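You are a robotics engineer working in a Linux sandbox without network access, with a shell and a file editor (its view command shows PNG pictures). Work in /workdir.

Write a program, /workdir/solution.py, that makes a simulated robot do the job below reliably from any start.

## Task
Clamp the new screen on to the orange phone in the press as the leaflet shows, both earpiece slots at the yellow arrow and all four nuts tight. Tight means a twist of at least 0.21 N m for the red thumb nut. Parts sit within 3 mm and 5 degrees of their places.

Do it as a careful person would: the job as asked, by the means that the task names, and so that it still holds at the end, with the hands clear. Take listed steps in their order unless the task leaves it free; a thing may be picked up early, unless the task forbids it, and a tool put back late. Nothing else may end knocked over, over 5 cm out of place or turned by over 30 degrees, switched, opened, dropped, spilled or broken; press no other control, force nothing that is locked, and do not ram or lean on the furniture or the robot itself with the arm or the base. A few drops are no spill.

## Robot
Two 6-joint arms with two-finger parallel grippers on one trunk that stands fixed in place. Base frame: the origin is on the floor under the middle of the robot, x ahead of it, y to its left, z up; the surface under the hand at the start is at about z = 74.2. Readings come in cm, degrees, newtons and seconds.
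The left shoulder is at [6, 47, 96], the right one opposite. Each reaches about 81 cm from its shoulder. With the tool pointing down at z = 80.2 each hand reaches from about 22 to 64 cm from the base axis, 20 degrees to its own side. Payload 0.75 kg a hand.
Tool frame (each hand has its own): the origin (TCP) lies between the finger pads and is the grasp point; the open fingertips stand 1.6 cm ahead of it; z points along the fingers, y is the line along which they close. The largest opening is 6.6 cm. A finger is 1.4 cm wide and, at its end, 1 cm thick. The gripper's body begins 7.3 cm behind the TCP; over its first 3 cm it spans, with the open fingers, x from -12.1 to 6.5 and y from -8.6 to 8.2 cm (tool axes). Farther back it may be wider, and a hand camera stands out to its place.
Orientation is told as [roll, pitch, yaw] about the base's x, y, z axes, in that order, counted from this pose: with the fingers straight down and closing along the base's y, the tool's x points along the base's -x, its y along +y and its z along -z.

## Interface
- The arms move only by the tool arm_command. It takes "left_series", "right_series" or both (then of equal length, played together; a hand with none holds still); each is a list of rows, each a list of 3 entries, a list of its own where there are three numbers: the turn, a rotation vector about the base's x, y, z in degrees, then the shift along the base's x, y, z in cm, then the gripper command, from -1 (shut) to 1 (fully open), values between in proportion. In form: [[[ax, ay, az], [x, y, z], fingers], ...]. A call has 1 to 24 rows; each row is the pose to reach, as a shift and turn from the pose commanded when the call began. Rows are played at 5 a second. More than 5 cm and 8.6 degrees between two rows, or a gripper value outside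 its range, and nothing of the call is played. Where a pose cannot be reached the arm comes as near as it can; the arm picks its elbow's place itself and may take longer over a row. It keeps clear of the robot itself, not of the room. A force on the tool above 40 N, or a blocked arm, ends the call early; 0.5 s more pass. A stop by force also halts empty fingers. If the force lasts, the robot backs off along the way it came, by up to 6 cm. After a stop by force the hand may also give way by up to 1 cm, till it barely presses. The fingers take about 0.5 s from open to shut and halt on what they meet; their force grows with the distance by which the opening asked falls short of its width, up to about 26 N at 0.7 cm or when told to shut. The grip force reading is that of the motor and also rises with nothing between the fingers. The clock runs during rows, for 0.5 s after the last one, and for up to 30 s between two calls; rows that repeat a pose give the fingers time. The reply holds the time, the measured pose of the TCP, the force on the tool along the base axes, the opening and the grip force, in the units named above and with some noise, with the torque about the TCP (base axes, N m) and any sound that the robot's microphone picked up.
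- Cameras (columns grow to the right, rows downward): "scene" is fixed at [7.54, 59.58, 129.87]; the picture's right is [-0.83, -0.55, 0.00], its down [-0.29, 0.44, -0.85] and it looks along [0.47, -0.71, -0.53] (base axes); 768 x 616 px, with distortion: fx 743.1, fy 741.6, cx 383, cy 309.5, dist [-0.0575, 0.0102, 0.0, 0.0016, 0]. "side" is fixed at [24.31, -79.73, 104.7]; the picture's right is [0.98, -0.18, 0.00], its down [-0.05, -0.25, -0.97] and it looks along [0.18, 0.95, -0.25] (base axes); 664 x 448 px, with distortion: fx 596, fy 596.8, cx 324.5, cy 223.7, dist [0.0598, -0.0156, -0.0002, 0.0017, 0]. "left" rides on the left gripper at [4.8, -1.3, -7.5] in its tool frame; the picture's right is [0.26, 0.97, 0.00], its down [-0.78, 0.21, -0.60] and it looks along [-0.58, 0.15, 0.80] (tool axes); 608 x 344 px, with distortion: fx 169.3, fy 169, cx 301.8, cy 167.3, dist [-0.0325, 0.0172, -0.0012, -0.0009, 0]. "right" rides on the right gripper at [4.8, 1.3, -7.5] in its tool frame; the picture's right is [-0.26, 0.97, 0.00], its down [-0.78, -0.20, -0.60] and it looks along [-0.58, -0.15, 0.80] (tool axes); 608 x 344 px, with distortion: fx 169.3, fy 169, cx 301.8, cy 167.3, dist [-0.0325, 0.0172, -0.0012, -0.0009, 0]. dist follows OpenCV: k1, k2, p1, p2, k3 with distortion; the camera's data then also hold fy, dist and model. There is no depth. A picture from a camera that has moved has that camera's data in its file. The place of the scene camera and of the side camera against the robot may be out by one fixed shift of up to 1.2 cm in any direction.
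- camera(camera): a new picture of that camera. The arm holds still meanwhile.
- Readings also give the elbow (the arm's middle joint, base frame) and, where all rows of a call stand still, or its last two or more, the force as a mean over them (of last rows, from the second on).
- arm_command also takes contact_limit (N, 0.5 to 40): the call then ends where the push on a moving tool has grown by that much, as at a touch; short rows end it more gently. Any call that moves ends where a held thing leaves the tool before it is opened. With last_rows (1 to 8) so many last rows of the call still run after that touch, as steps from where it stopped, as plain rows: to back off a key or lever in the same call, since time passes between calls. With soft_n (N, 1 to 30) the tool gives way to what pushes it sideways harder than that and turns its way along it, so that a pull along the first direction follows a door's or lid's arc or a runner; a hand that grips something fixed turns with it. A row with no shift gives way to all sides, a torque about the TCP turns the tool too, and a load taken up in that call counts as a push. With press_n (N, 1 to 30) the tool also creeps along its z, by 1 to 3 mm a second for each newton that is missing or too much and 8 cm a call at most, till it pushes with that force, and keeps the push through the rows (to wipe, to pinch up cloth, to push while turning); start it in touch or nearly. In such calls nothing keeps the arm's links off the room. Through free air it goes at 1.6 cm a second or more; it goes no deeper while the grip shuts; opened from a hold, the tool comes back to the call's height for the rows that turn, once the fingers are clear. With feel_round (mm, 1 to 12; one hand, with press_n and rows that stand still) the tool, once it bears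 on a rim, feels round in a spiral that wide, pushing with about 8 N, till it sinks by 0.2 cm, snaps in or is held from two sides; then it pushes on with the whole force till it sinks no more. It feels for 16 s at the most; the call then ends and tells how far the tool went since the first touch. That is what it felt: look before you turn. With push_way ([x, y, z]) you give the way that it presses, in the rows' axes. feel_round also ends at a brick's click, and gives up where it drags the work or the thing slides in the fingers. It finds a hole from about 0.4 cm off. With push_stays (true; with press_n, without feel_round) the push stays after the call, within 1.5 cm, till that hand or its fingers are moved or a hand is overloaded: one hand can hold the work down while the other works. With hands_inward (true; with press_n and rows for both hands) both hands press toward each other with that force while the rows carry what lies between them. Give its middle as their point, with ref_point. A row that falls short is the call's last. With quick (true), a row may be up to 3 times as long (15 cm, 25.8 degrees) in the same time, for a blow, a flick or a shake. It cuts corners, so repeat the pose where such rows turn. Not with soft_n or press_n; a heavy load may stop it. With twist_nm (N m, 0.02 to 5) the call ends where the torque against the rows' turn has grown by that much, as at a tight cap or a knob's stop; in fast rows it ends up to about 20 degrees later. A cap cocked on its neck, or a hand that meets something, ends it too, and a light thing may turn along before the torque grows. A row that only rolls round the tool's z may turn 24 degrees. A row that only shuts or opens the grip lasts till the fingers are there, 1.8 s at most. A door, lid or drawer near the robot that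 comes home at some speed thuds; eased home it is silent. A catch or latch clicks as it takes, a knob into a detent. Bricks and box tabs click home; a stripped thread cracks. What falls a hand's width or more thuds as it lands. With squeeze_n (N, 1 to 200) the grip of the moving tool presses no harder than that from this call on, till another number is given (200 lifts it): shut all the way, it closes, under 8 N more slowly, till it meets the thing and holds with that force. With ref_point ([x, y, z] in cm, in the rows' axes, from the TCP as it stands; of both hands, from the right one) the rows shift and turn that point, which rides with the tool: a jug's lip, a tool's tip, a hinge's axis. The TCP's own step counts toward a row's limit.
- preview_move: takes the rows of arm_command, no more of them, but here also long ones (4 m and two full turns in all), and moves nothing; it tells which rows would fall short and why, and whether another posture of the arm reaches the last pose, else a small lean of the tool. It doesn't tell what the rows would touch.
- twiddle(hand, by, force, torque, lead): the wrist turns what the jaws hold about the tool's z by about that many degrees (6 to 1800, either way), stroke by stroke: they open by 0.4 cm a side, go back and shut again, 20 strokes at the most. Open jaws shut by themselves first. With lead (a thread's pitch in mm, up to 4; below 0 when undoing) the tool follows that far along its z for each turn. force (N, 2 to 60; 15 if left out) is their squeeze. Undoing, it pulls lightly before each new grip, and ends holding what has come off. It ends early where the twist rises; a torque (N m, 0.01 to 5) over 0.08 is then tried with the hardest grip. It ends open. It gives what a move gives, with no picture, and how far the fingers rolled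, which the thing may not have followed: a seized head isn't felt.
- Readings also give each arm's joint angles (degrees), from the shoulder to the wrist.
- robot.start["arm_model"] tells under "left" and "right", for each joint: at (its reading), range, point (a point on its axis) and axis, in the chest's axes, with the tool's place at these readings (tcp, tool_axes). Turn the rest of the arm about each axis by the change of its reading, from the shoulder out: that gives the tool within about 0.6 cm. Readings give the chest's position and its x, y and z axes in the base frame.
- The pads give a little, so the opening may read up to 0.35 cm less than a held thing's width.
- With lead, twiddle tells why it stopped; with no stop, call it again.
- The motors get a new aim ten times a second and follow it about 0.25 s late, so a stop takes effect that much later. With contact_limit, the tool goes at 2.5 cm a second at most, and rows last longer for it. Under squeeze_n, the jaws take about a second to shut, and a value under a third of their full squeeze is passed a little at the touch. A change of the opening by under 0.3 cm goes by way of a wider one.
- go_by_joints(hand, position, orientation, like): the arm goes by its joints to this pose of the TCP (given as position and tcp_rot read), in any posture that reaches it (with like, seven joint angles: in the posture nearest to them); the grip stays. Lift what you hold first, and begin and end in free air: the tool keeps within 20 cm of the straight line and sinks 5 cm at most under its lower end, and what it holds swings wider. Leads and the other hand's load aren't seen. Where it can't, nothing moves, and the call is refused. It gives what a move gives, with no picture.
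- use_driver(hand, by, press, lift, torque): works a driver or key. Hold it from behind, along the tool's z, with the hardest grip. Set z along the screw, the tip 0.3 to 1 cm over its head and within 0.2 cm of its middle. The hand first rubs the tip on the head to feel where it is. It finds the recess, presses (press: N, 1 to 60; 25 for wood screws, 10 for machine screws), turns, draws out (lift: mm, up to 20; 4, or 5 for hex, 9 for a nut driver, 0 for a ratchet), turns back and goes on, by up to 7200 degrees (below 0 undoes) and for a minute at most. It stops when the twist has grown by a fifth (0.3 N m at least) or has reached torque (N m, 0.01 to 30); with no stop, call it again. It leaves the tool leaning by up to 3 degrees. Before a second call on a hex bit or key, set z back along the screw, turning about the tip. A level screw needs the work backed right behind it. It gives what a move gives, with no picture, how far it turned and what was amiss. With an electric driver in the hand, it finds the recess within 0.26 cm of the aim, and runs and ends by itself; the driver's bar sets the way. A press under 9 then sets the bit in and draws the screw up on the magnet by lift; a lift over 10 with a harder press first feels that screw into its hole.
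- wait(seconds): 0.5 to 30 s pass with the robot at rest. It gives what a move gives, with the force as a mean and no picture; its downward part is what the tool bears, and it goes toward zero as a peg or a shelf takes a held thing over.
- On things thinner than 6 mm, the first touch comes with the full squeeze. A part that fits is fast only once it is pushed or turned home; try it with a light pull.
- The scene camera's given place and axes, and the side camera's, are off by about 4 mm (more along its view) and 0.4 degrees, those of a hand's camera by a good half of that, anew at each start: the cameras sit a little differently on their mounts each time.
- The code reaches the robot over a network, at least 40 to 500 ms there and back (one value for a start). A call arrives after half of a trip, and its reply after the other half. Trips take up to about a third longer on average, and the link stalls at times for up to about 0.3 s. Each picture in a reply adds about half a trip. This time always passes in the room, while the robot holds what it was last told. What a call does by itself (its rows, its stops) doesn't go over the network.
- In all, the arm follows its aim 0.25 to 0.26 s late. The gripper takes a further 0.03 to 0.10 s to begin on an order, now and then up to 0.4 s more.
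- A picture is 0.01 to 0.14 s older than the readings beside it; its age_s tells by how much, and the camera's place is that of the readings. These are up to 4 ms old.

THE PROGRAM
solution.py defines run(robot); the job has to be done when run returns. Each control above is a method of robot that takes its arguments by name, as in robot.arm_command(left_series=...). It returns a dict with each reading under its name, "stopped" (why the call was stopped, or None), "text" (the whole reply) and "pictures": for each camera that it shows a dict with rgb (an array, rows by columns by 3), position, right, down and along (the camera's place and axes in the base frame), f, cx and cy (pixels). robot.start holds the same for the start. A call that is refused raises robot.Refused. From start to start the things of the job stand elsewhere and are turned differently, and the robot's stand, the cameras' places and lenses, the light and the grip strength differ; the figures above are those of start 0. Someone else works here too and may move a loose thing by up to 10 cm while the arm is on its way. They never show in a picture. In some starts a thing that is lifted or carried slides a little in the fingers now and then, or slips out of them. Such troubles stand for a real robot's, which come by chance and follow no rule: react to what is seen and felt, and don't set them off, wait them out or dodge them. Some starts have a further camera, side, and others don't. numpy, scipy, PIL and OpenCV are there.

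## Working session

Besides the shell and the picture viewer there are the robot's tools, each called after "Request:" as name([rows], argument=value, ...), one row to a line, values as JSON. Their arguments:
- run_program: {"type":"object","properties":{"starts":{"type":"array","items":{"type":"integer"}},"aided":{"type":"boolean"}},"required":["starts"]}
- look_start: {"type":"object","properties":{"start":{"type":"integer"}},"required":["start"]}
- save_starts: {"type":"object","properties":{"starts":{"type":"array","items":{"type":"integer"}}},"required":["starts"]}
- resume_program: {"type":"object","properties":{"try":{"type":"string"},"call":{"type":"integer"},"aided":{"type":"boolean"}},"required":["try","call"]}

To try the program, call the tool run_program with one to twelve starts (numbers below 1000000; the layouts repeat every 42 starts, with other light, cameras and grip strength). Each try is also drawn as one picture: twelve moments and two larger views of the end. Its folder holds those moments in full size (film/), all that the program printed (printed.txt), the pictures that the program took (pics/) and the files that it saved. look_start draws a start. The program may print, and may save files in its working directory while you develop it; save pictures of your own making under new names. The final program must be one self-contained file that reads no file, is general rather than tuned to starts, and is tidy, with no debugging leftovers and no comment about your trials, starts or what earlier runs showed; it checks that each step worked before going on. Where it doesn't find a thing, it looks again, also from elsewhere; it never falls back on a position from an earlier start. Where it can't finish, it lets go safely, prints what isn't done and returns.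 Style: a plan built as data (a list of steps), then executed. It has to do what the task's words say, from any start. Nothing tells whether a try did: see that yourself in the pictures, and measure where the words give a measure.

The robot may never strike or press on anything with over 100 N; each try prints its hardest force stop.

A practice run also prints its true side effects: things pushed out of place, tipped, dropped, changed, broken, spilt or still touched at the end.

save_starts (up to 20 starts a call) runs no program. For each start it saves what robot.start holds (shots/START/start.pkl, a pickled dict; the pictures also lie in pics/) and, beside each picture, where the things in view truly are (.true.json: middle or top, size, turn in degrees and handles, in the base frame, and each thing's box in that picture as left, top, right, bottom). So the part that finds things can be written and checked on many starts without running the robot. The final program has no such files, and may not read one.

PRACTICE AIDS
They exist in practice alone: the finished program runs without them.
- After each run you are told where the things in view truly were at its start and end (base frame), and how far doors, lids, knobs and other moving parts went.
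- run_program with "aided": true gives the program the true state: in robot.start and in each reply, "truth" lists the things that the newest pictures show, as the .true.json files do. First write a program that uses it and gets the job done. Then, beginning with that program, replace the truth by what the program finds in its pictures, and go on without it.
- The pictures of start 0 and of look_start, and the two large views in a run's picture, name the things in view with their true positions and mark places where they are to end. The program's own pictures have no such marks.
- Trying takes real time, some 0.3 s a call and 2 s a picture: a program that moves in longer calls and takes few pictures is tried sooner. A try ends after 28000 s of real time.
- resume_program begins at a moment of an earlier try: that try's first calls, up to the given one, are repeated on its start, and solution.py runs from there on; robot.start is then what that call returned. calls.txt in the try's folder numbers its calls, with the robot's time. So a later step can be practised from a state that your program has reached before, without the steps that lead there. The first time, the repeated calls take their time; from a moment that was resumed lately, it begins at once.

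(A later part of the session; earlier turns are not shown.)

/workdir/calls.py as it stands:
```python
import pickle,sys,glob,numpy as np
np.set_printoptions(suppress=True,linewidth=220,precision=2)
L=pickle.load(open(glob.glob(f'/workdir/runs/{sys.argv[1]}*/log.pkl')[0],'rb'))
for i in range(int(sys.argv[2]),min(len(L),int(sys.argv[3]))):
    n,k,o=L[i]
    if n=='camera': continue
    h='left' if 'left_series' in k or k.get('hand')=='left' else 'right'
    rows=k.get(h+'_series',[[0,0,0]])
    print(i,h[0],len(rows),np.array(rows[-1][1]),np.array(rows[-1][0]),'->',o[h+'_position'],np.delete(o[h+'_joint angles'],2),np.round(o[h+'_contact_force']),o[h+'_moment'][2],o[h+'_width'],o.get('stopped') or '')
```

Request:
run_program(starts=[8,29,47], aided=true)

```text
start 8: the program ran to its end; ended at 1314 s after 839 calls; force stops 0; side effects: none; picture: runs/027_start8/film.png
truly, at the start (base frame, cm): screen press middle [39.5, 8.6, 76.5], turned -90.0 degrees; orange phone middle [41.6, 33.0, 74.6], turned -157.0 degrees; new phone screen middle [58.6, 30.4, 75.6], turned 77.0 degrees; clear press plate middle [55.2, 9.6, 76.0], turned -87.0 degrees; red thumb nut middle [38.2, -12.2, 75.0], turned -150.0 degrees; red thumb nut middle [40.6, -17.6, 75.0], turned 147.0 degrees; red thumb nut middle [56.8, -4.8, 75.0], turned 115.0 degrees; red thumb nut middle [50.7, -11.2, 75.0], turned -74.0 degrees; screen rest middle [58.6, 30.4, 74.8], turned -103.0 degrees; new port board middle [39.0, 52.0, 75.6], turned 0.0 degrees; press leaflet middle [74.9, 9.0, 87.3], turned -90.0 degrees; board rest middle [39.0, 52.0, 74.8], turned -90.0 degrees
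truly, at the end (base frame, cm): screen press middle [39.3, 8.8, 76.5], turned -92.0 degrees; orange phone middle [39.2, 8.8, 76.4], turned -92.0 degrees; new phone screen middle [39.3, 8.7, 76.8], turned -92.0 degrees; clear press plate middle [39.3, 8.7, 78.8], turned -92.0 degrees; red thumb nut middle [43.8, 13.7, 78.9], turned 6.0 degrees; red thumb nut middle [43.5, 3.7, 78.9], turned 15.0 degrees; red thumb nut middle [34.7, 3.9, 78.9], turned 112.0 degrees; red thumb nut middle [35.0, 13.9, 78.9], turned -50.0 degrees; yellow cloth middle [33.2, -44.7, 75.8]; new port board middle [39.0, 52.0, 75.6], turned 0.0 degrees; board rest middle [39.0, 52.0, 74.8], turned -90.0 degrees; blue tray middle [55.5, -45.5, 75.5], turned -90.0 degrees; yellow scrap tray middle [55.5, 52.0, 75.1], turned -90.0 degrees; screen rest middle [58.6, 30.4, 74.8], turned -103.0 degrees; burnt port board middle [58.0, 65.0, 74.4], turned -10.0 degrees
the left arm was stopped: stopped in row 13 (left hand): the
the nut 4 is not where it was
the left arm was stopped: stopped in row 3 (left hand): the 
Done.

start 29: the program ran to its end; ended at 1879 s after 1051 calls; force stops 1, the hardest at 40 N; side effects: none; picture: runs/027_start29/film.png
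truly, at the start (base frame, cm): screen press middle [51.5, 2.1, 76.5], turned -91.0 degrees; orange phone middle [47.7, 27.1, 74.6], turned 56.0 degrees; new phone screen middle [60.1, 20.6, 75.6], turned 102.0 degrees; clear press plate middle [66.5, -14.2, 76.0], turned -85.0 degrees; red thumb nut middle [47.8, -13.2, 75.0], turned -97.0 degrees; red thumb nut middle [49.1, -19.7, 75.0], turned 158.0 degrees; red thumb nut middle [53.3, -14.5, 75.0], turned 69.0 degrees; red thumb nut middle [45.0, -29.8, 75.0], turned 175.0 degrees; screen rest middle [60.1, 20.6, 74.8], turned -78.0 degrees; new port board middle [49.0, 42.0, 75.6], turned 0.0 degrees; board rest middle [49.0, 42.0, 74.8], turned -90.0 degrees
truly, at the end (base frame, cm): screen press middle [50.7, 2.1, 76.5], turned -92.0 degrees; orange phone middle [50.7, 2.1, 76.4], turned -92.0 degrees; new phone screen middle [50.8, 2.1, 76.8], turned -92.0 degrees; clear press plate middle [50.8, 2.2, 78.9], turned -92.0 degrees; red thumb nut middle [46.1, -2.8, 78.9], turned -74.0 degrees; red thumb nut middle [46.4, 7.2, 79.0], turned -175.0 degrees; red thumb nut middle [55.2, 6.9, 78.9], turned 171.0 degrees; red thumb nut middle [54.9, -3.1, 79.2], turned -45.0 degrees; new port board middle [49.0, 42.0, 75.6], turned 0.0 degrees; board rest middle [49.0, 42.0, 74.8], turned -90.0 degrees; yellow cloth middle [43.2, -54.7, 75.8]; yellow scrap tray middle [65.5, 42.0, 75.1], turned -90.0 degrees; screen rest middle [60.1, 20.6, 74.8], turned -78.0 degrees
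the right arm was stopped: stopped in row 3 (right hand): th
the nut 3 is not where it was
the nut 2 is not where it was
the nut 2 is not where it was
the fingers are not on the nut 1
the nut 2 is not where it was
the nut 2 is not where it was
the nut 2 is not where it was
Not done: tighten the nuts crosswise

start 47: the program ran to its end; ended at 1395 s after 829 calls; force stops 0; side effects: none; picture: runs/027_start47/film.png
truly, at the start (base frame, cm): screen press middle [45.4, 8.2, 76.5], turned -92.0 degrees; orange phone middle [44.5, 29.8, 74.6], turned -149.0 degrees; new phone screen middle [61.1, 20.3, 75.6], turned 68.0 degrees; clear press plate middle [61.6, 0.8, 76.0], turned -84.0 degrees; red thumb nut middle [50.7, -16.7, 75.0], turned -33.0 degrees; red thumb nut middle [51.6, -25.5, 75.0], turned 88.0 degrees; red thumb nut middle [42.4, -5.9, 75.0], turned -70.0 degrees; red thumb nut middle [43.8, -25.3, 75.0], turned 55.0 degrees; new port board middle [44.0, 42.0, 75.6], turned 0.0 degrees; board rest middle [44.0, 42.0, 74.8], turned -90.0 degrees; screen rest middle [61.1, 20.3, 74.8], turned -112.0 degrees
truly, at the end (base frame, cm): screen press middle [44.0, 9.1, 76.5], turned -89.0 degrees; orange phone middle [44.1, 9.1, 76.4], turned -89.0 degrees; new phone screen middle [44.1, 9.0, 76.8], turned -89.0 degrees; clear press plate middle [44.1, 9.0, 78.8], turned -89.0 degrees; red thumb nut middle [48.3, 14.2, 78.9], turned -172.0 degrees; red thumb nut middle [39.8, 4.0, 78.9], turned 105.0 degrees; red thumb nut middle [48.6, 4.2, 78.9], turned -97.0 degrees; red thumb nut middle [39.5, 14.0, 78.9], turned 171.0 degrees; new port board middle [44.0, 42.0, 75.6], turned 0.0 degrees; board rest middle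 [44.0, 42.0, 74.8], turned -90.0 degrees; yellow cloth middle [38.2, -54.7, 75.8]; yellow scrap tray middle [60.5, 42.0, 75.1], turned -90.0 degrees; blue tray middle [60.5, -55.5, 75.5], turned -90.0 degrees; screen rest middle [61.1, 20.3, 74.8], turned -112.0 degrees
the screen cannot be seated as it is held
Done.
```

```bash
cd /workdir; sed -i 's/s\/ w \[0-9.\]\* G\/ G\//s\/ G [0-9.]* P [^]]*]\/\/; s\/ w [0-9.]*\/\//' sm; for s in 8 47 29; do W=130 ./sm 027_start$s; done; grep -h REGAIN runs/027*/log.txt | head -20
```

```text
#0 0s #17 44s #53 100s #79 142s #104 181s #180 330s #252 474s #348 660s #418 809s #467 879s  fails 17
#160 t=289 TROUBLE screw a nut on to stud 1 : the left arm was stopped: stopped in row 13 (left hand): the held thing left the too
#182 t=332 TROUBLE screw a nut on to stud 2 : the nut 4 is not where it was
#446 t=849 tight nut 3 335 z 3.91 -91.3 12 10 1 11 11 2 10 3 -2 0 3 -4 5 4
#459 t=867 tight nut 3 173 z 3.80 -91.3 3 -2 0 3 -4 5 4 10 1 3 7 25 9 48
#494 t=912 tight nut 4 335 z 3.90 -91.3 10 6 11 3 4 6 5 2 1 10 -3 13 10 -1
#505 t=929 tight nut 4 145 z 3.79 -90.4 5 2 1 10 -3 13 10 -1 0 5 8 8 43 47
#534 t=968 tight nut 2 335 z 3.93 -90.4 -1 12 12 -2 1 4 5 -4 -1 -4 9 7 12 9
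#554 t=996 TROUBLE tighten the nuts crosswise : the left arm was stopped: stopped in row 3 (left hand): the held thing left the to
#567 t=1021 tight nut 4 10 z 3.74 -90.9 22 48
#590 t=1047 tight nut 2 104 z 3.78 -91.1 35 35 31 22 23 21 10 5 37 24 14 40 40
#616 t=1085 tight nut 1 260 z 3.92 -91.1 4 3 8 0 4 6 2 9 8 7 9 11 12 -2
#630 t=1112 tight nut 1 220 z 3.84 -91.2 7 9 11 12 -2 1 7 8 11 7 8 21 44 52
#652 t=1144 tight nut 3 114 z 3.85 -91.3 -3 -1 2 1 0 11 5 2 10 24 56
#664 t=1163 tight nut 4 10 z 3.74 -91.4 20 60
#675 t=1176 tight nut 2 10 z 3.76 -91.3 30 47
#694 t=1198 tight nut 1 45 z 3.77 -91.1 24 19 18 11 18 9 -2 40 49
CHECK 3 lean 0 0.16:0 0.10:0 0.03:0 0.07:0 0.29:0 0.49:0 0.45:0 0.44:1 0.31:1 0.25:1 0.29:1 0.21:1
CHECK 2 lean 0 0.21:0 0.41:1 0.43:1 0.43:1 0.43:1 0.40:1 0.22:1 0.16:1 0.14:1 0.07:1 0.04:1 0.13:1
CHECK 1 lean 0 0.26:0 0.40:0 0.45:0 0.37:0 0.35:1 0.28:1 0.25:1 0.30:1 0.20:1 0.18:1 0.16:1 0.04:1
CHECK 0 lean 0 0.19:0 0.31:1 0.11:1 0.13:1 0.09:1 -0.07:1 0.18:1 0.45:1 0.48:3 0.44:4 0.36:4 0.29:4
#0 0s #17 45s #43 85s #92 161s #117 196s #229 439s #296 583s #377 733s #444 865s #506 965s  fails 10
#56 t=105 TROUBLE lay the screen on the phone : the screen cannot be seated as it is held
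#472 t=910 tight nut 2 335 z 3.92 -89.0 3 8 6 4 7 10 7 2 6 7 3 5 4 -2
#488 t=935 tight nut 2 335 z 3.81 -89.1 4 -2 0 3 5 7 3 2 6 1 7 1 0 7
#498 t=949 tight nut 2 76 z 3.70 -89.3 7 3 2 6 1 7 1 0 7 4 34 38 42 50
#535 t=1002 tight nut 3 335 z 3.92 -90.1 7 7 5 2 10 7 4 8 10 8 7 6 3 9
#553 t=1029 tight nut 3 335 z 3.81 -89.8 9 11 15 7 2 -2 9 9 6 10 0 3 0 4
#563 t=1045 tight nut 3 104 z 3.70 -88.7 2 -2 9 9 6 10 0 3 0 4 6 5 21 47
#590 t=1082 tight nut 1 335 z 3.92 -88.4 10 12 3 4 11 14 10 14 8 7 1 0 9 12
#607 t=1108 tight nut 1 287 z 3.81 -88.2 12 3 5 7 7 11 15 18 6 19 25 37 43 63
#628 t=1140 tight nut 4 115 z 3.96 -88.3 8 11 8 7 6 8 7 7 2 5 10
#637 t=1157 tight nut 4 115 z 3.91 -88.4 8 7 6 8 7 7 2 5 10 6 7 4 6 4
#647 t=1174 tight nut 4 115 z 3.87 -88.3 7 2 5 10 6 7 4 6 4 5 4 0 7 4
#658 t=1193 tight nut 4 115 z 3.82 -88.3 7 4 6 4 5 4 0 7 4 5 7 6 12 11
#667 t=1209 tight nut 4 100 z 3.77 -88.4 4 0 7 4 5 7 6 12 11 5 21 8 39 47
#689 t=1242 tight nut 2 124 z 3.84 -88.4 0 -1 -1 2 1 -1 4 4 8 17 45 56
#703 t=1263 tight nut 3 10 z 3.65 -88.5 18 48
#716 t=1279 tight nut 1 20 z 3.78 -88.4 7 13 41 48
#728 t=1296 tight nut 4 10 z 3.72 -88.4 43 52
CHECK 3 lean 0 0.33:0 0.32:0 0.20:1 0.20:1 0.09:1 0.08:1 0.01:1 0.31:1 0.48:2 0.63:4
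CHECK 2 lean 0 0.12:0 0.41:0 0.64:0
CHECK 1 lean 0 0.03:0 0.10:0 0.06:0 0.36:0 0.54:1 0.56:4
CHECK 0 lean -10 0.27:0 0.43:1 0.52:1 0.55:2 0.53:2 0.57:3
#0 0s #51 117s #80 169s #141 264s #164 302s #363 622s #427 745s #596 1053s #696 1294s #775 1421s  fails 24
#447 t=780 TROUBLE screw a nut on to stud 3 : the right arm was stopped: stopped in row 3 (right hand): the force on the tool pass
#601 t=1065 TROUBLE screw a nut on to stud 4 : the nut 3 is not where it was
#718 t=1322 tight nut 3 155 z 3.91 -94.8 9 12 8 8 11 10 3 11 8 6 9 9 9
#729 t=1341 tight nut 3 155 z 3.86 -94.9 10 3 11 8 6 9 9 9 11 6 -1 5 9 4
#740 t=1360 tight nut 3 155 z 3.80 -94.9 9 9 11 6 -1 5 9 4 12 -1 0 2 3 5
#751 t=1380 tight nut 3 155 z 3.74 -94.9 9 4 12 -1 0 2 3 5 8 1 -1 4 7 8
#760 t=1394 tight nut 3 39 z 3.69 -94.8 -1 0 2 3 5 8 1 -1 4 7 8 38 39 35
#794 t=1446 tight nut 1 70 z 4.02 -94.8 10 4 5 5 3 0 -3 6 14 5
#801 t=1458 tight nut 1 70 z 3.98 -94.7 10 4 5 5 3 0 -3 6 14 5 7 7 7
#811 t=1472 tight nut 1 70 z 3.95 -94.4 5 5 3 0 -3 6 14 5 7 7 7 0 8 10
#820 t=1486 tight nut 1 70 z 3.91 -94.2 0 -3 6 14 5 7 7 7 0 8 10 1 2 7
#828 t=1499 tight nut 1 70 z 3.88 -93.7 14 5 7 7 7 0 8 10 1 2 7 4 9 11
#838 t=1514 tight nut 1 70 z 3.85 -93.5 7 7 0 8 10 1 2 7 4 9 11 2 5 8
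#845 t=1525 tight nut 1 70 z 3.83 -93.2 8 10 1 2 7 4 9 11 2 5 8 1 4 8
#854 t=1539 tight nut 1 70 z 3.79 -93.1 2 7 4 9 11 2 5 8 1 4 8 5 4 3
#862 t=1552 tight nut 1 70 z 3.77 -93.1 9 11 2 5 8 1 4 8 5 4 3 0 7 6
#869 t=1563 tight nut 1 70 z 3.74 -92.9 5 8 1 4 8 5 4 3 0 7 6 3 -1 4
#877 t=1576 tight nut 1 70 z 3.71 -92.8 4 8 5 4 3 0 7 6 3 -1 4 4 -2 6
#884 t=1588 tight nut 1 70 z 3.68 -92.8 4 3 0 7 6 3 -1 4 4 -2 6 5 6 5
#891 t=1599 tight nut 1 70 z 3.65 -92.7 7 6 3 -1 4 4 -2 6 5 6 5 2 -7 9
#898 t=1611 tight nut 1 70 z 3.62 -92.6 -1 4 4 -2 6 5 6 5 2 -7 9 5 27 47
#928 t=1654 tight nut 2 335 z 3.96 -92.7 4 4 10 4 7 6 6 3 5 4 5 7 4 7
#931 t=1659 TROUBLE tighten the nuts crosswise : the nut 2 is not where it was
#948 t=1682 tight nut 1 35 z 3.60 -92.6 22 15 7 1 35 39 42
#958 t=1712 TROUBLE tighten the nuts crosswise : the nut 2 is not where it was
#978 t=1738 TROUBLE tighten the nuts crosswise : the fingers are not on the nut 1
#996 t=1760 tight nut 1 40 z 3.63 -92.2 42 32 24 5 5 9 34 47
#1006 t=1785 TROUBLE tighten the nuts crosswise : the nut 2 is not where it was
#1018 t=1803 tight nut 1 20 z 3.65 -91.9 -2 8 39 46
#1028 t=1828 TROUBLE tighten the nuts crosswise : the nut 2 is not where it was
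#1038 t=1845 tight nut 1 5 z 3.68 -91.9 56
#1048 t=1871 TROUBLE tighten the nuts crosswise : the nut 2 is not where it was
```

```bash
cd /workdir; W=150 ./lg 027_start29 'XXXX' | grep -v '  v.* ok \|  tight\|align' | sed -n '/STEP screw a nut on to stud 1/,$p' | sed 's/miss \[[^]]*\]//; s/  */ /g; s/ F \[.*//' | awk '/twist/{printf "%s/%s/%s ", $6,$8,$10; next}{print}' | head -70
```

```text
CHECKPOINT 4 call 164 STEP screw a nut on to stud 1 t=302
#164 t=302 route nut 4 [ 45.43 -30.01 74.2 ] yaw -2 cost 1.54 right lean 25 skew [0. 0. 0.] w 2.65
#173 t=317 down nut 4 w 4.36 Fz 3.90 tips [0.28 0.26] z -0.00 tilt 0.0
#176 t=321 lifted nut 4 w 2.72 Fz -7.80 tips [0.18 0.17] z 2.11 tilt 0.0
#186 t=339 hover nut 4 w 2.71 Fz 2.40 tips [0.15 0.15] in press [ 5.06 4.39 4.75 0.3 -0.03 -59.84]
#188 t=341 seated nut 4 w 2.71 Fz 5.00 tips [0.13 0.12] in press [ 5. 4.43 4.72 -0.34 0.16 -60.3 ]
#191 t=344 left nut 4 w 3.70 Fz -7.70 tips [3.47 3.45] in press [ 5.05 4.41 4.48 -0.45 0.68 -61. ]
#191 t=344 stroke right lean -30 sweep 55.00
55/4.50/0.07 55/4.47/0.05 55/4.45/0.10 55/4.43/0.10 55/4.42/0.04 55/4.39/0.08 55/4.37/0.05 55/4.35/0.06 55/4.33/0.09 55/4.31/0.10 55/4.30/0.07 55/4.28/0.08 55/4.27/0.06 55/4.25/0.10 55/4.22/0.06 55/4.21/0.08 55/4.19/0.08 55/4.17/0.07 55/4.15/0.07 55/4.13/0.12 55/4.12/0.08 55/4.10/0.08 55/4.08/0.09 55/4.07/0.10 55/4.05/0.06 55/4.03/0.07 55/4.02/0.08 55/4.00/0.09 55/3.98/0.08 55/3.97/0.08 55/3.95/0.09 CHECKPOINT 5 call 363 STEP screw a nut on to stud 2 t=622
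#363 t=622 route nut 2 [ 49.6 -19.9 74.21] yaw -0 cost 1.93 right lean 30 skew [0. 0. 0.] w 2.65
#373 t=636 down nut 2 w 4.44 Fz 4.60 tips [0.37 0.38] z 0.01 tilt 0.0
#376 t=640 lifted nut 2 w 2.55 Fz -7.80 tips [0.27 0.32] z 2.03 tilt 0.9
#383 t=652 hover nut 2 w 2.55 Fz 4.10 tips [0.34 0.41] in press [ -5.09 -4.4 5.22 0.09 0.19 -44.98]
#385 t=654 seated nut 2 w 2.55 Fz 6.60 tips [0.33 0.4 ] in press [ -5.06 -4.4 4.5 0.3 -0.34 -45.59]
#388 t=658 left nut 2 w 3.53 Fz -7.30 tips [2.79 2.86] in press [ -5.07 -4.42 4.46 0.32 -0.2 -46.63]
#388 t=658 stroke left lean 0 sweep 335.00
335/4.51/0.06 335/4.38/-0.02 335/4.26/0.04 335/4.13/0.06 270/4.01/0.11 CHECKPOINT 6 call 427 STEP screw a nut on to stud 3 t=745
#427 t=745 route nut 1 [ 53.83 -14.69 74.22] yaw -1 cost 4.94 right lean -45 skew [0. 0. 0.] w 2.65
#436 t=762 down nut 1 w 4.43 Fz 3.60 tips [0.19 0.18] z 0.00 tilt 0.0
#439 t=766 lifted nut 1 w 2.70 Fz -9.40 tips [0.17 0.14] z 1.72 tilt 1.2
#447 t=780 TROUBLE screw a nut on to stud 3 : the right arm was stopped: stopped in row 3 (right hand): the force on the tool passed its limit at 40 N
 v120 right nut 2 FAIL 0.14 4/60 0.00
#456 t=792 aside nut 1 w 3.52 Fz -9.50 tips [3.31 3.25] z 0.01 tilt 0.0
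#456 t=792 route nut 1 [44.41 14.19 74.21] yaw 44 cost 1.20 left lean 25 skew [0. 0. 0.] w 2.65
 v121 left nut 2 FAIL 0.63 26/50 0.00
#467 t=813 down nut 1 w 4.42 Fz 3.20 tips [0.48 0.47] z -0.00 tilt 0.0
#470 t=817 lifted nut 1 w 2.70 Fz -7.20 tips [0.49 0.5 ] z 1.93 tilt 0.8
#478 t=834 hover nut 1 w 2.70 Fz 3.20 tips [0.55 0.55] in press [ -4.99 4.5 5.22 0.06 -0.32 -104.57]
#480 t=836 seated nut 1 w 2.70 Fz 7.60 tips [0.52 0.52] in press [ -5.03 4.48 4.4 -0.06 0.11 -104.63]
#483 t=840 left nut 1 w 3.67 Fz -6.60 tips [3.83 3.86] in press [ -5.05 4.44 4.31 -0.37 0.22 -104.65]
#483 t=840 stroke left lean -20 sweep 65.00
65/4.47/0.06 65/4.45/0.06 65/4.42/0.07 65/4.38/0.05 65/4.35/0.09 65/4.31/0.05 65/4.28/0.10 65/4.25/0.08 65/4.22/0.08 65/4.19/0.10 65/4.16/0.09 65/4.13/0.03 65/4.11/0.10 65/4.08/0.08 65/4.05/0.09 65/4.03/0.05 65/4.00/0.06 65/3.97/0.05 65/3.95/0.09 CHECKPOINT 7 call 596 STEP screw a nut on to stud 4 t=1053
#596 t=1053 route nut 3 [ 48.24 -13.41 74.21] yaw -1 cost 0.33 right lean 10 skew [0. 0. 0.] w 2.65
 v149 right nut 3 FAIL 0.00 0/50 0.00
#601 t=1065 TROUBLE screw a nut on to stud 4 : the nut 3 is not where it was
#605 t=1070 route nut 3 [ 51.66 -21.25 74.2 ] yaw -0 cost 0.40 right lean 10 skew [0. 0. 0.] w 2.65
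#614 t=1092 down nut 3 w 4.46 Fz 4.90 tips [0.43 0.42] z -0.04 tilt 7.2
#617 t=1097 lifted nut 3 w 2.67 Fz -6.90 tips [0.32 0.31] z 1.86 tilt 5.5
#627 t=1122 hover nut 3 w 2.67 Fz 2.90 tips [0.4 0.4] in press [ 5.09 -4.42 5.1 -0.01 -0.23 -60.12]
#629 t=1123 seated nut 3 w 2.67 Fz 6.80 tips [0.43 0.44] in press [ 5.07 -4.51 4.5 0.11 -0.06 -60.15]
#632 t=1126 left nut 3 w 3.71 Fz -5.90 tips [3.99 3.99] in press [ 5.07 -4.52 4.41 -0.44 -0.64 -59.38]
#632 t=1126 stroke right lean -10 sweep 155.00
155/4.52/0.06 155/4.45/0.09 155/4.40/0.07 155/4.33/0.08 155/4.28/0.02 155/4.23/0.09 155/4.17/0.07 155/4.11/0.11 155/4.05/0.05 155/4.00/0.06 85/3.95/0.01 CHECKPOINT 8 call 696 STEP level the plate t=1294
#696 t=1294 stroke right lean -10 sweep 155.00
CHECKPOINT 9 call 775 STEP tighten the nuts crosswise t=1421
#775 t=1421 stroke left lean -20 sweep 70.00
 v188 left nut 4 FAIL 0.66 28/57 0.00
 v191 left nut 4 FAIL 0.66 29/56 0.00
#900 t=1615 stroke left lean 0 sweep 335.00
 v196 left nut 2 FAIL 0.00 0/50 0.00
#931 t=1659 TROUBLE tighten the nuts crosswise : the nut 2 is not where it was
#933 t=1662 stroke left lean -20 sweep 80.00
 v201 scene nut 1 FAIL 0.61 33/55 0.00
#956 t=1703 route nut 2 [47.51 11.17 75.08] yaw 1 cost 0.33 left lean 10 skew [0. 0. 0.] w 2.65
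 v202 left nut 2 FAIL 0.09 5/50 0.00
 v202 left nut 2 FAIL 0.33 15/50 0.00
#958 t=1712 TROUBLE tighten the nuts crosswise : the nut 2 is not where it was
#960 t=1716 stroke left lean -20 sweep 80.00
#978 t=1738 TROUBLE tighten the nuts crosswise : the fingers are not on the nut 1
#980 t=1741 stroke left lean -20 sweep 80.00
#1004 t=1778 route nut 2 [47.43 11.14 75.12] yaw 1 cost 0.60 left lean 10 skew [0. 0. 0.] w 2.65
 v210 left nut 2 FAIL 0.22 11/50 0.00
 v210 left nut 2 FAIL 0.29 13/50 0.00
#1006 t=1785 TROUBLE tighten the nuts crosswise : the nut 2 is not where it was
#1008 t=1789 stroke left lean -15 sweep 45.00
 v215 scene nut 1 FAIL 0.64 35/55 0.00
#1026 t=1820 route nut 2 [47.44 11.08 75.16] yaw 1 cost 0.46 left lean 15 skew [0. 0. 0.] w 2.65
 v216 left nut 2 FAIL 0.12 6/50 0.00
 v216 left nut 2 FAIL 0.33 15/50 0.00
#1028 t=1828 TROUBLE tighten the nuts crosswise : the nut 2 is not where it was
```

```bash
cd /workdir; python calls.py 027_start8 152 162; python calls.py 027_start8 540 555; python calls.py 027_start29 440 449
```

```text
152 l 2 [ 0.14  0.19 -0.15] [-0.23  0.39 -0.11] -> [43.7, 3.01, 80.82] [ 49.4  55.4  48.8   0.   73.5 166.5] [ 5. -5. -5.] 0.02 4.04 
153 l 4 [0. 0. 0.] [0. 0. 0.] -> [43.68, 3.05, 80.85] [ 49.4  55.3  48.9   0.1  73.6 166.4] [ 13. -18.   1.] -0.01 2.72 
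154 l 22 [-0.   -0.01  0.  ] [-1.03  1.34 24.94] -> [43.7, 3.07, 81.3] [  49.5   55.1   48.4   -0.3   74.5 -167.9] [ 11. -13.   2.] 0.06 2.55 
155 l 1 [0. 0. 0.] [0. 0. 0.] -> [43.78, 2.95, 81.33] [  49.5   55.1   48.4   -0.3   74.  -168.3] [ 3. -3. -2.] 0.01 4.05 
156 l 17 [ 0.    0.01 -0.  ] [  1.03  -1.34 -24.94] -> [43.85, 3.09, 80.82] [ 49.2  55.6  48.4   0.2  73.9 166.3] [ 9. -9. -6.] 0.03 4.05 
158 l 2 [-0.04 -0.34  0.16] [-0.09 -0.63  0.13] -> [43.67, 2.9, 80.84] [ 49.5  55.6  48.3  -0.1  73.8 166.6] [ 6. -7. -4.] 0.0 4.05 
159 l 4 [0. 0. 0.] [0. 0. 0.] -> [43.77, 2.8, 80.98] [ 49.6  55.6  48.2  -0.4  73.7 166.8] [ 12. -13.   0.] 0.04 2.74 
160 l 22 [-0.   -0.01  0.  ] [-1.33  1.4  24.93] -> [43.83, 2.62, 81.97] [49.6 56.1 45.1 -0.1 76.9 -7.9] [ 5. -6.  0.] -0.04 0.54 stopped in row 13 (left hand): the held thing left the tool; the commanded pose is now the measured one
161 l 1 [ 0.3  -0.35  1.51] [-1.26 -1.07 -0.  ] -> [43.8, 2.64, 82.07] [49.5 56.1 45.   0.1 77.2 -8. ] [ 5. -8. -6.] 0.03 1.71 
540 l 2 [ 0.42 -0.12  0.1 ] [-0.72 -0.37  0.21] -> [34.62, 13.28, 80.35] [ 49.8  29.9  98.6  -0.3  49.5 166.6] [-0. -1. -5.] -0.04 3.97 
541 l 4 [0. 0. 0.] [0. 0. 0.] -> [34.63, 13.28, 80.37] [ 49.6  29.9  98.6   0.3  49.5 166.1] [ 1. -4. -2.] 0.0 2.6 
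542 l 4 [0.01 0.   0.  ] [  1.5   -1.68 -27.41] -> [34.57, 13.26, 80.37] [ 49.8  29.9  98.6  -0.1  49.6 139.8] [ 2. -3. -0.] 0.13 2.6 
543 l 4 [0.01 0.   0.  ] [  1.45  -1.63 -26.58] -> [34.54, 13.27, 80.36] [ 49.8  29.9  98.7  -0.1  49.7 112.8] [ 0. -2. -1.] 0.04 2.59 
544 l 4 [ 0.01 -0.    0.  ] [  1.45  -1.63 -26.58] -> [34.49, 13.31, 80.35] [49.9 29.9 98.7 -0.4 49.7 86.3] [-3.  3.  0.] -0.01 2.59 
545 l 4 [ 0. -0.  0.] [  1.53  -1.71 -27.91] -> [34.46, 13.34, 80.33] [49.9 29.9 98.8 -0.4 49.8 58.9] [ 1. -4.  1.] 0.16 2.59 
546 l 4 [ 0.   -0.01  0.  ] [  1.32  -1.48 -24.09] -> [34.47, 13.44, 80.33] [49.8 29.8 98.9 -0.4 49.8 34.5] [ 0. -0. -0.] 0.18 2.59 
547 l 4 [-0.   -0.01  0.  ] [  1.23  -1.38 -22.42] -> [34.51, 13.48, 80.33] [49.8 29.8 99.1 -0.4 49.5 12.8] [-2.  0.  0.] 0.25 2.58 
548 l 3 [-0. -0.  0.] [  0.91  -1.02 -16.61] -> [34.56, 13.48, 80.31] [49.7 29.7 99.1 -0.3 49.4 -3.4] [ 1. -3. -1.] 0.2 2.61 
549 l 3 [-0. -0.  0.] [  0.91  -1.02 -16.61] -> [34.65, 13.21, 80.35] [ 49.8  29.7  99.1  -0.3  48.7 -20.4] [ 4. -7.  0.] 0.21 2.68 
550 l 4 [-0. -0. -0.] [  1.09  -1.22 -19.93] -> [34.54, 13.06, 80.36] [ 49.9  29.7  99.1   0.   48.5 -41.6] [ 1. -3. -2.] 0.18 2.52 
551 l 4 [-0. -0. -0.] [  1.09  -1.22 -19.93] -> [34.42, 12.95, 80.37] [ 50.   29.7  99.1   0.4  48.5 -60. ] [ 2. -7. -1.] 0.33 2.58 
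552 l 3 [-0.  0. -0.] [ 0.54 -0.61 -9.97] -> [34.23, 12.78, 80.37] [ 50.3  29.7  99.1   0.6  48.5 -70.8] [ 1. -6. -0.] 0.25 2.6 
553 l 3 [-0.  0. -0.] [ 0.54 -0.61 -9.97] -> [33.9, 12.72, 80.37] [ 50.6  29.6  99.2   0.7  48.9 -81.7] [-3. -2.  0.] 0.09 2.42 
554 l 3 [-0.  0. -0.] [  0.91  -1.02 -16.61] -> [33.18, 12.35, 80.33] [ 51.4  29.7  99.2   1.3  49.2 -99.4] [ 1. -1. -1.] 0.0 0.01 stopped in row 3 (left hand): the held thing left the tool; the commanded pose is now the measured one
440 r 2 [-0.16 -0.06  2.87] [0.13 0.25 0.07] -> [52.9, -15.8, 80.3] [ 46.3  44.8  82.5 -56.5  47.8 104.7] [11. 11. -8.] 0.26 2.7 
441 r 24 [ 2.45 21.07  2.54] [ 1.48 -1.02 58.14] -> [55.45, 4.96, 83.57] [47.5 60.6 43.6 -7.3 33.  15.9] [-14. -17.   4.] -0.02 2.7 
442 r 2 [ 0.34  0.08 -0.77] [ 0.58 -0.39 -0.51] -> [55.74, 5.2, 82.93] [47.5 61.9 42.7 -7.8 31.7 16.8] [-5. -6.  3.] -0.06 2.7 
444 r 4 [ 0.26 -0.18 -2.14] [-0.88  0.27 -0.55] -> [55.86, 4.93, 80.67] [47.5 64.3 42.  -9.5 31.1 18.2] [-14. -16.   5.] -0.05 2.7 
446 r 8 [-0.09  0.34  0.14] [ 0.79 -0.13  0.01] -> [55.93, 5.36, 80.75] [47.6 64.9 40.9 -8.9 30.7 18.1] [-16. -20.   4.] 0.01 2.7 
447 r 8 [-0.06 -0.35 -0.06] [-0.85  0.01  0.09] -> [55.75, 4.79, 80.25] [47.4 64.4 42.4 -8.9 31.1 17.5] [ -8. -10.   1.] -0.02 2.7 stopped in row 3 (right hand): the force on the tool passed its limit at 40 N (the readings are from after the stop); the commanded pose is now the measured one
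448 r 3 [0.26 0.37 4.22] [ 1.47 -1.28  0.19] -> [56.01, 5.01, 82.37] [47.4 63.1 41.1 -8.4 33.  17.3] [ 3.  3. -8.] 0.02 2.7 
```

```bash
cd /workdir && ls && wc -l src/* && cat src/90_job.py
```

```text
__pycache__
a.txt
b.txt
build.py
bundle.py
cal8.pkl
calls.py
dev.py
e.py
ed.py
hooks.py
job_old.py
kin0.py
lg
lib_t.py
load.py
m1.py
m2.py
m3.py
m4.py
m5.py
m6.py
m7.py
m8.py
m9.py
m9b.py
mont.py
o1.txt
o2.txt
pics
refine.py
runs
shots
sm
solution.py
src
src_old1
src_old2
start0
t1.py
t10.py
t11.py
t2.py
t3.py
t4.py
t5.py
t6.py
t7.py
t8.py
t9.py
t_edge.py
v
v.png
vis0.py
x1.py
x2.py
x3.py
x_check.py
x_fine.py
x_tight.py
x_tumble.py
  154 src/10_geo.py
  151 src/20_parts.py
  171 src/30_vision.py
  207 src/40_arm.py
   98 src/50_world.py
  159 src/60_eyes.py
  240 src/70_plan.py
  372 src/80_hands.py
  287 src/90_job.py
 1839 total

# --------------------------------------------------------------------- job

PITCH = 0.125
NUT_DOWN = 3.92    # a nut this high is just short of the plate
HARD_GRIP = 40
LOOSE = 0.24       # N m as read: the wrist's friction alone may show as much
TIGHT = 0.45       # the 0.21 asked for, that friction and a margin
FIRM = 0.34        # enough too, where a weak grip slips at it
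STIFFNESS = 0.012  # N m for each degree, once a nut bears on the plate
GIVE = 40          # how far the hand turns on a nut that doesn't move
TIPPED = 0.2       # the share of a lone nut's way down that only tips the plate over the screen's edge


class Job(Hands):
    """The steps of the job."""

    def survey(self):
        """Find everything, and learn how the arms and the cameras truly stand."""
        names = [name for name in PARTS if name != 'rest']
        for view in self.vantages(OUTPOSTS):
            for name in names:
                if name not in self.eyes.known:
                    self.eyes.search(view, name, self.areas(name))
                elif self.eyes.shows(view, name) > 0.5:
                    self.eyes.track(view, name)
        for name in names:
            self.find(name)
        if abs(self.eyes.lead['press']) < 0.5:
            raise Trouble('the arrow on the press was not seen')
        self.eyes.turn_round('press', 180 * (self.eyes.lead['press'] < 0))
        self.note_rest()
        x, y, _ = self.room().points[:-1].T
        self.mat = Solid(prism(box(x.min(), x.max(), y.min(), y.max()), TABLE - 1, TABLE + 9))

    def route(self, name, seat):
        """The easiest way to a seat: (cost, the leg that takes the thing, whether it is set down on the way, name)."""
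        if name in MARKS:
            self.eyes.turn_round(name, 180 * (self.eyes.lead[name] < 0))
        part, room, start = PARTS[name], self.room(name), self.world.place(name)
        arms, ledge = self.arms.values(), self.ledge(name)
        takes = ways_to_take(arms, part, start, room, ledge, GRIPS[part])
        puts = ways_to_put(arms, part, self.world.place('press') @ seat.place, room)
        routes = [(*direct_carry(takes, puts), False, name)]
        if routes[0][0] > RELAY_COST + 1:
            spots = room.free_spots(part, self.mat)
            routes.append((*relayed_carry(part, start, takes, puts, spots, room)[:2], True, name))
        if part is NUT and start[2, 2] < 0.7:
            leg = min(ways_to_take(arms, part, start, room, ledge, TIPPING_GRIPS), key=lambda leg: leg.cost)
            routes.append((leg.cost + 4 * RELAY_COST, leg, True, name))
        return min(routes, key=lambda route: route[0])

    def bring(self, names, seat):
        """See that one of some like things lies in a seat, and give its name."""
        self.find('press')
        for name in names:
            self.find(name)
            if self.sits(name, seat):
                return name
        for _ in range(4):
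            cost, leg, relayed, name = min((self.route(name, seat) for name in names), key=lambda route: route[0])
            self.mark('route', cost, leg, relayed, name)
            if cost == np.inf:
                raise Trouble(f'the {name} is out of reach')
            self.pick(leg, name, seat)
            if name in self.seated:
                return name
            if not relayed:
                break
            self.set_aside(leg.arm)
            names = [name]
        else:
            raise Trouble(f'no grip takes the {name} to its place')
        self.lower(leg.arm, seat)
        self.let_go(leg.arm)
        self.world.rehang(name, 'press')
        self.world.values[name][2, 3] = min(self.world.values[name][2, 3], seat.place[2, 3] + 0.1)
        self.world.loosen(name, (0.1, 0.1, 0.2, 1.5, 1.5, 1))
        self.watch(leg.arm, name)
        self.mark('left', leg.arm, name, leg.arm.place())
        if not self.sits(name, seat):
            raise Trouble(f'the {name} does not lie in its place')
        return name

    def lay(self, name):
        self.bring([name], SEATS[name])

    # ---- the nuts

    def nut_on(self, stud):
        return next((name for name, seat in self.seated.items() if seat is STUD_SEATS[stud]), None)

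    def nut_height(self, name):
        return self.world.place(name, 'press')[2, 3]

    def stroke_pose(self, name, stroke, angle):
        """The tool round a nut on its stud, so many degrees into a stroke."""
        nut = flat(*self.world.place(name, 'press')[:3, 3], stroke.start - angle)
        return self.world.place('press') @ nut @ stroke.grip.keep

    def reach_round(self, name):
        """Bring open fingers round a nut on its stud, ready for a stroke."""
        stud = self.world.place('press') @ flat(*self.seated[name].place[:2, 3], NUT_DOWN, 0)
        stroke = plan_stroke(self.arms.values(), stud, self.room(name))
        self.mark('plan', stroke)
        if not stroke.sweep:
            raise Trouble(f'there is no room to turn the {name}')

        def above():
            return raised(self.stroke_pose(name, stroke, 0), 2.2)

        arm = stroke.arm
        arm.opening = TURNING.opening
        self.travel(arm, above())
        self.align(arm, name, above, [(0, 0, 1.6)], 0.2, arm.line)
        arm.line(self.stroke_pose(name, stroke, 0), pace=0.6)
        self.check(arm)
        return stroke

    def swing(self, name, stroke, end, pace):
        """Turn the hand about a stud to an angle of its stroke, by so many degrees a row."""
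        arm = stroke.arm
        if stroke.grip.lean:
            angles = np.linspace(stroke.at, end, int(abs(end - stroke.at) / min(pace, 7)) + 2)
            path = np.array([arm.solve(self.stroke_pose(name, stroke, angle)) for angle in angles])
            offset = (arm.q - path[0]) * (arm.opening == SHUT)
            arm.follow(path[1:] + offset, free=arm.opening != SHUT)
        else:
            arm.roll(end - stroke.at, pace)
        stroke.at = end
        self.check_fingers(name, arm)

    def check_fingers(self, name, arm):
        self.check(arm)
        if arm.opening == SHUT and abs(arm.width - TURNING.width) > 0.4:
            raise Trouble(f'the fingers are not on the {name}')

    def take_nut(self, name, stroke, angle, squeeze):
        """Swing the open fingers to an angle of the stroke and shut them on the nut."""
        arm = stroke.arm
        if angle != stroke.at:
            self.swing(name, stroke, angle, 21)
        self.align(arm, name, lambda: self.stroke_pose(name, stroke, angle), [(0, 0, 1.6)], 0.16, arm.line)
        arm.grip(SHUT, squeeze)
        self.check_fingers(name, arm)
        stroke.taken = angle

    def leave_nut(self, name, stroke):
        """Open the fingers, and give the turn made since they shut."""
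        stroke.arm.grip(TURNING.opening)
        angle = stroke.at - stroke.taken
        self.world.values[name][2, 3] -= PITCH * angle / 360
        self.world.loosen(name, (0, 0, 0.01 + 0.2 * PITCH * abs(angle) / 360, 0, 0, 0))
        self.world.loosen('press', 3 * JOSTLED)
        return angle

    def fit_nut(self, stud):
        """See that a nut is on a stud and run down to just short of the plate, and give its name."""
        name = self.nut_on(stud) or self.bring([name for name in NUTS if name not in self.seated], STUD_SEATS[stud])
        if self.nut_height(name) < NUT_DOWN + 0.15:
            return name
        stroke, turned = self.reach_round(name), 0.0
        while turned < 3600:
            self.take_nut(name, stroke, 0, TURNING.squeeze)
            left = (self.nut_height(name) - NUT_DOWN) * 360 / PITCH
            self.swing(name, stroke, np.clip(left, 0, stroke.sweep), 16)
            self.mark('twist', stroke.arm, name, stroke.at, stroke.arm.stopped)
            firm = stroke.arm.torque[2] > TIGHT
            turned += self.leave_nut(name, stroke)
            if left - stroke.at < 60 or firm:
                self.rise(stroke.arm, 3)
                return name
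        raise Trouble(f'the {name} does not go down its stud')

    def drive(self, name, stroke):
        """Turn a nut in steps, short ones as its twist grows, till it is tight; gives the turn and the twists."""
        arm, turned, twists = stroke.arm, 0.0, []
        while turned < 2000:
            self.take_nut(name, stroke, 0, HARD_GRIP)
            start, tight, slipping = arm.place(), False, False
            while stroke.at < stroke.sweep and not (tight or slipping):
                step = (TIGHT - max(twists[-2:])) / STIFFNESS if turned + stroke.at >= GIVE else 0
                self.swing(name, stroke, min(stroke.at + np.clip(step, 5, 28), stroke.sweep), 10)
                twists.append(arm.torque[2])
                firm = np.count_nonzero(np.array(twists[-5:]) > FIRM)
                slipping = firm and np.linalg.norm(gap(start, arm.place())[:3]) > 0.7
                start = start if firm else arm.place()
                tight = twists[-1] > TIGHT or firm > 2
            self.mark('tight', arm, name, stroke.at, twists)
            turned += self.leave_nut(name, stroke)
            if tight:
                return turned, np.array(twists)
        raise Trouble(f'the {name} does not get tight')

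    def level(self, stud):
        """Bring a nut to where it bears on the plate while that lies flat: down till it is tight, then back."""
        name = self.fit_nut(stud)
        stroke = self.reach_round(name)
        back = TIPPED * self.drive(name, stroke)[0] + 2 * GIVE
        while back > 1:
            self.take_nut(name, stroke, min(back, stroke.sweep), HARD_GRIP)
            self.swing(name, stroke, 0, 10)
            back += self.leave_nut(name, stroke)
        self.rise(stroke.arm, 3)

    def tighten_nut(self, stud):
        """Tighten a nut, and tell whether it was tight already: then its twist leaps up at once."""
        name = self.fit_nut(stud)
        stroke = self.reach_round(name)
        twists = self.drive(name, stroke)[1]
        self.rise(stroke.arm, 3)
        rising = twists[:np.argmax(twists > 0.8 * min(twists.max(), TIGHT))]
        return len(rising) < GIVE / 5 and np.count_nonzero(rising > LOOSE) < 2

    def tighten(self, order):
        """Go round the nuts till the last one that moved has left the others tight."""
        settled = 0
        for stud in order * 6:
            settled = settled + 1 if self.tighten_nut(stud) else 1
            if settled == len(order):
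                return
        raise Trouble('the nuts keep giving')

    # ---- setbacks

    def recover(self):
        """Get back to empty hands, clear of the work."""
        for arm in self.active():
            name = arm.holds
            if name and abs(arm.width - arm.hold.width) > 0.5:
                arm.holds = None
                self.forget(name)
            if arm.holds:
                self.rise(arm, 1.5)
                self.set_aside(arm)
            else:
                arm.grip(max(arm.opening, min(WIDEST, arm.width + 1.2)))
                self.rise(arm, 2.5)

    def withdraw(self):
        for arm in self.active():
            self.park(arm)


@dataclass
class Step:
    what: str
    act: Callable
    args: tuple = ()


PLAN = [Step('find the parts', Job.survey),
        Step('lay the phone in the press', Job.lay, ('phone',)),
        Step('lay the screen on the phone', Job.lay, ('screen',)),
        Step('lay the plate on the screen', Job.lay, ('plate',)),
        *(Step(f'screw a nut on to stud {stud + 1}', Job.fit_nut, (stud,)) for stud in range(4)),
        Step('level the plate', Job.level, (3,)),
        Step('tighten the nuts crosswise', Job.tighten, ((2, 1, 0, 3),)),
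        Step('take the hands away', Job.withdraw)]
TRIES = 6


def attempt(robot, what, act, *args):
    try:
        act(*args)
    except (Trouble, robot.Refused) as trouble:
        print(f'{what}: {trouble}')
        return False
    return True


def carry_out(robot, job, plan):
    for done, step in enumerate(plan):
        job.mark('step', step.what)
        for _ in range(TRIES):
            if attempt(robot, step.what, step.act, job, *step.args):
                break
            attempt(robot, 'recover', job.recover)
        else:
            attempt(robot, 'withdraw', job.withdraw)
            print('Not done: ' + '; '.join(step.what for step in plan[done:]))
            return
    print('Done.')


def run(robot):
    carry_out(robot, Job(robot), PLAN)
```

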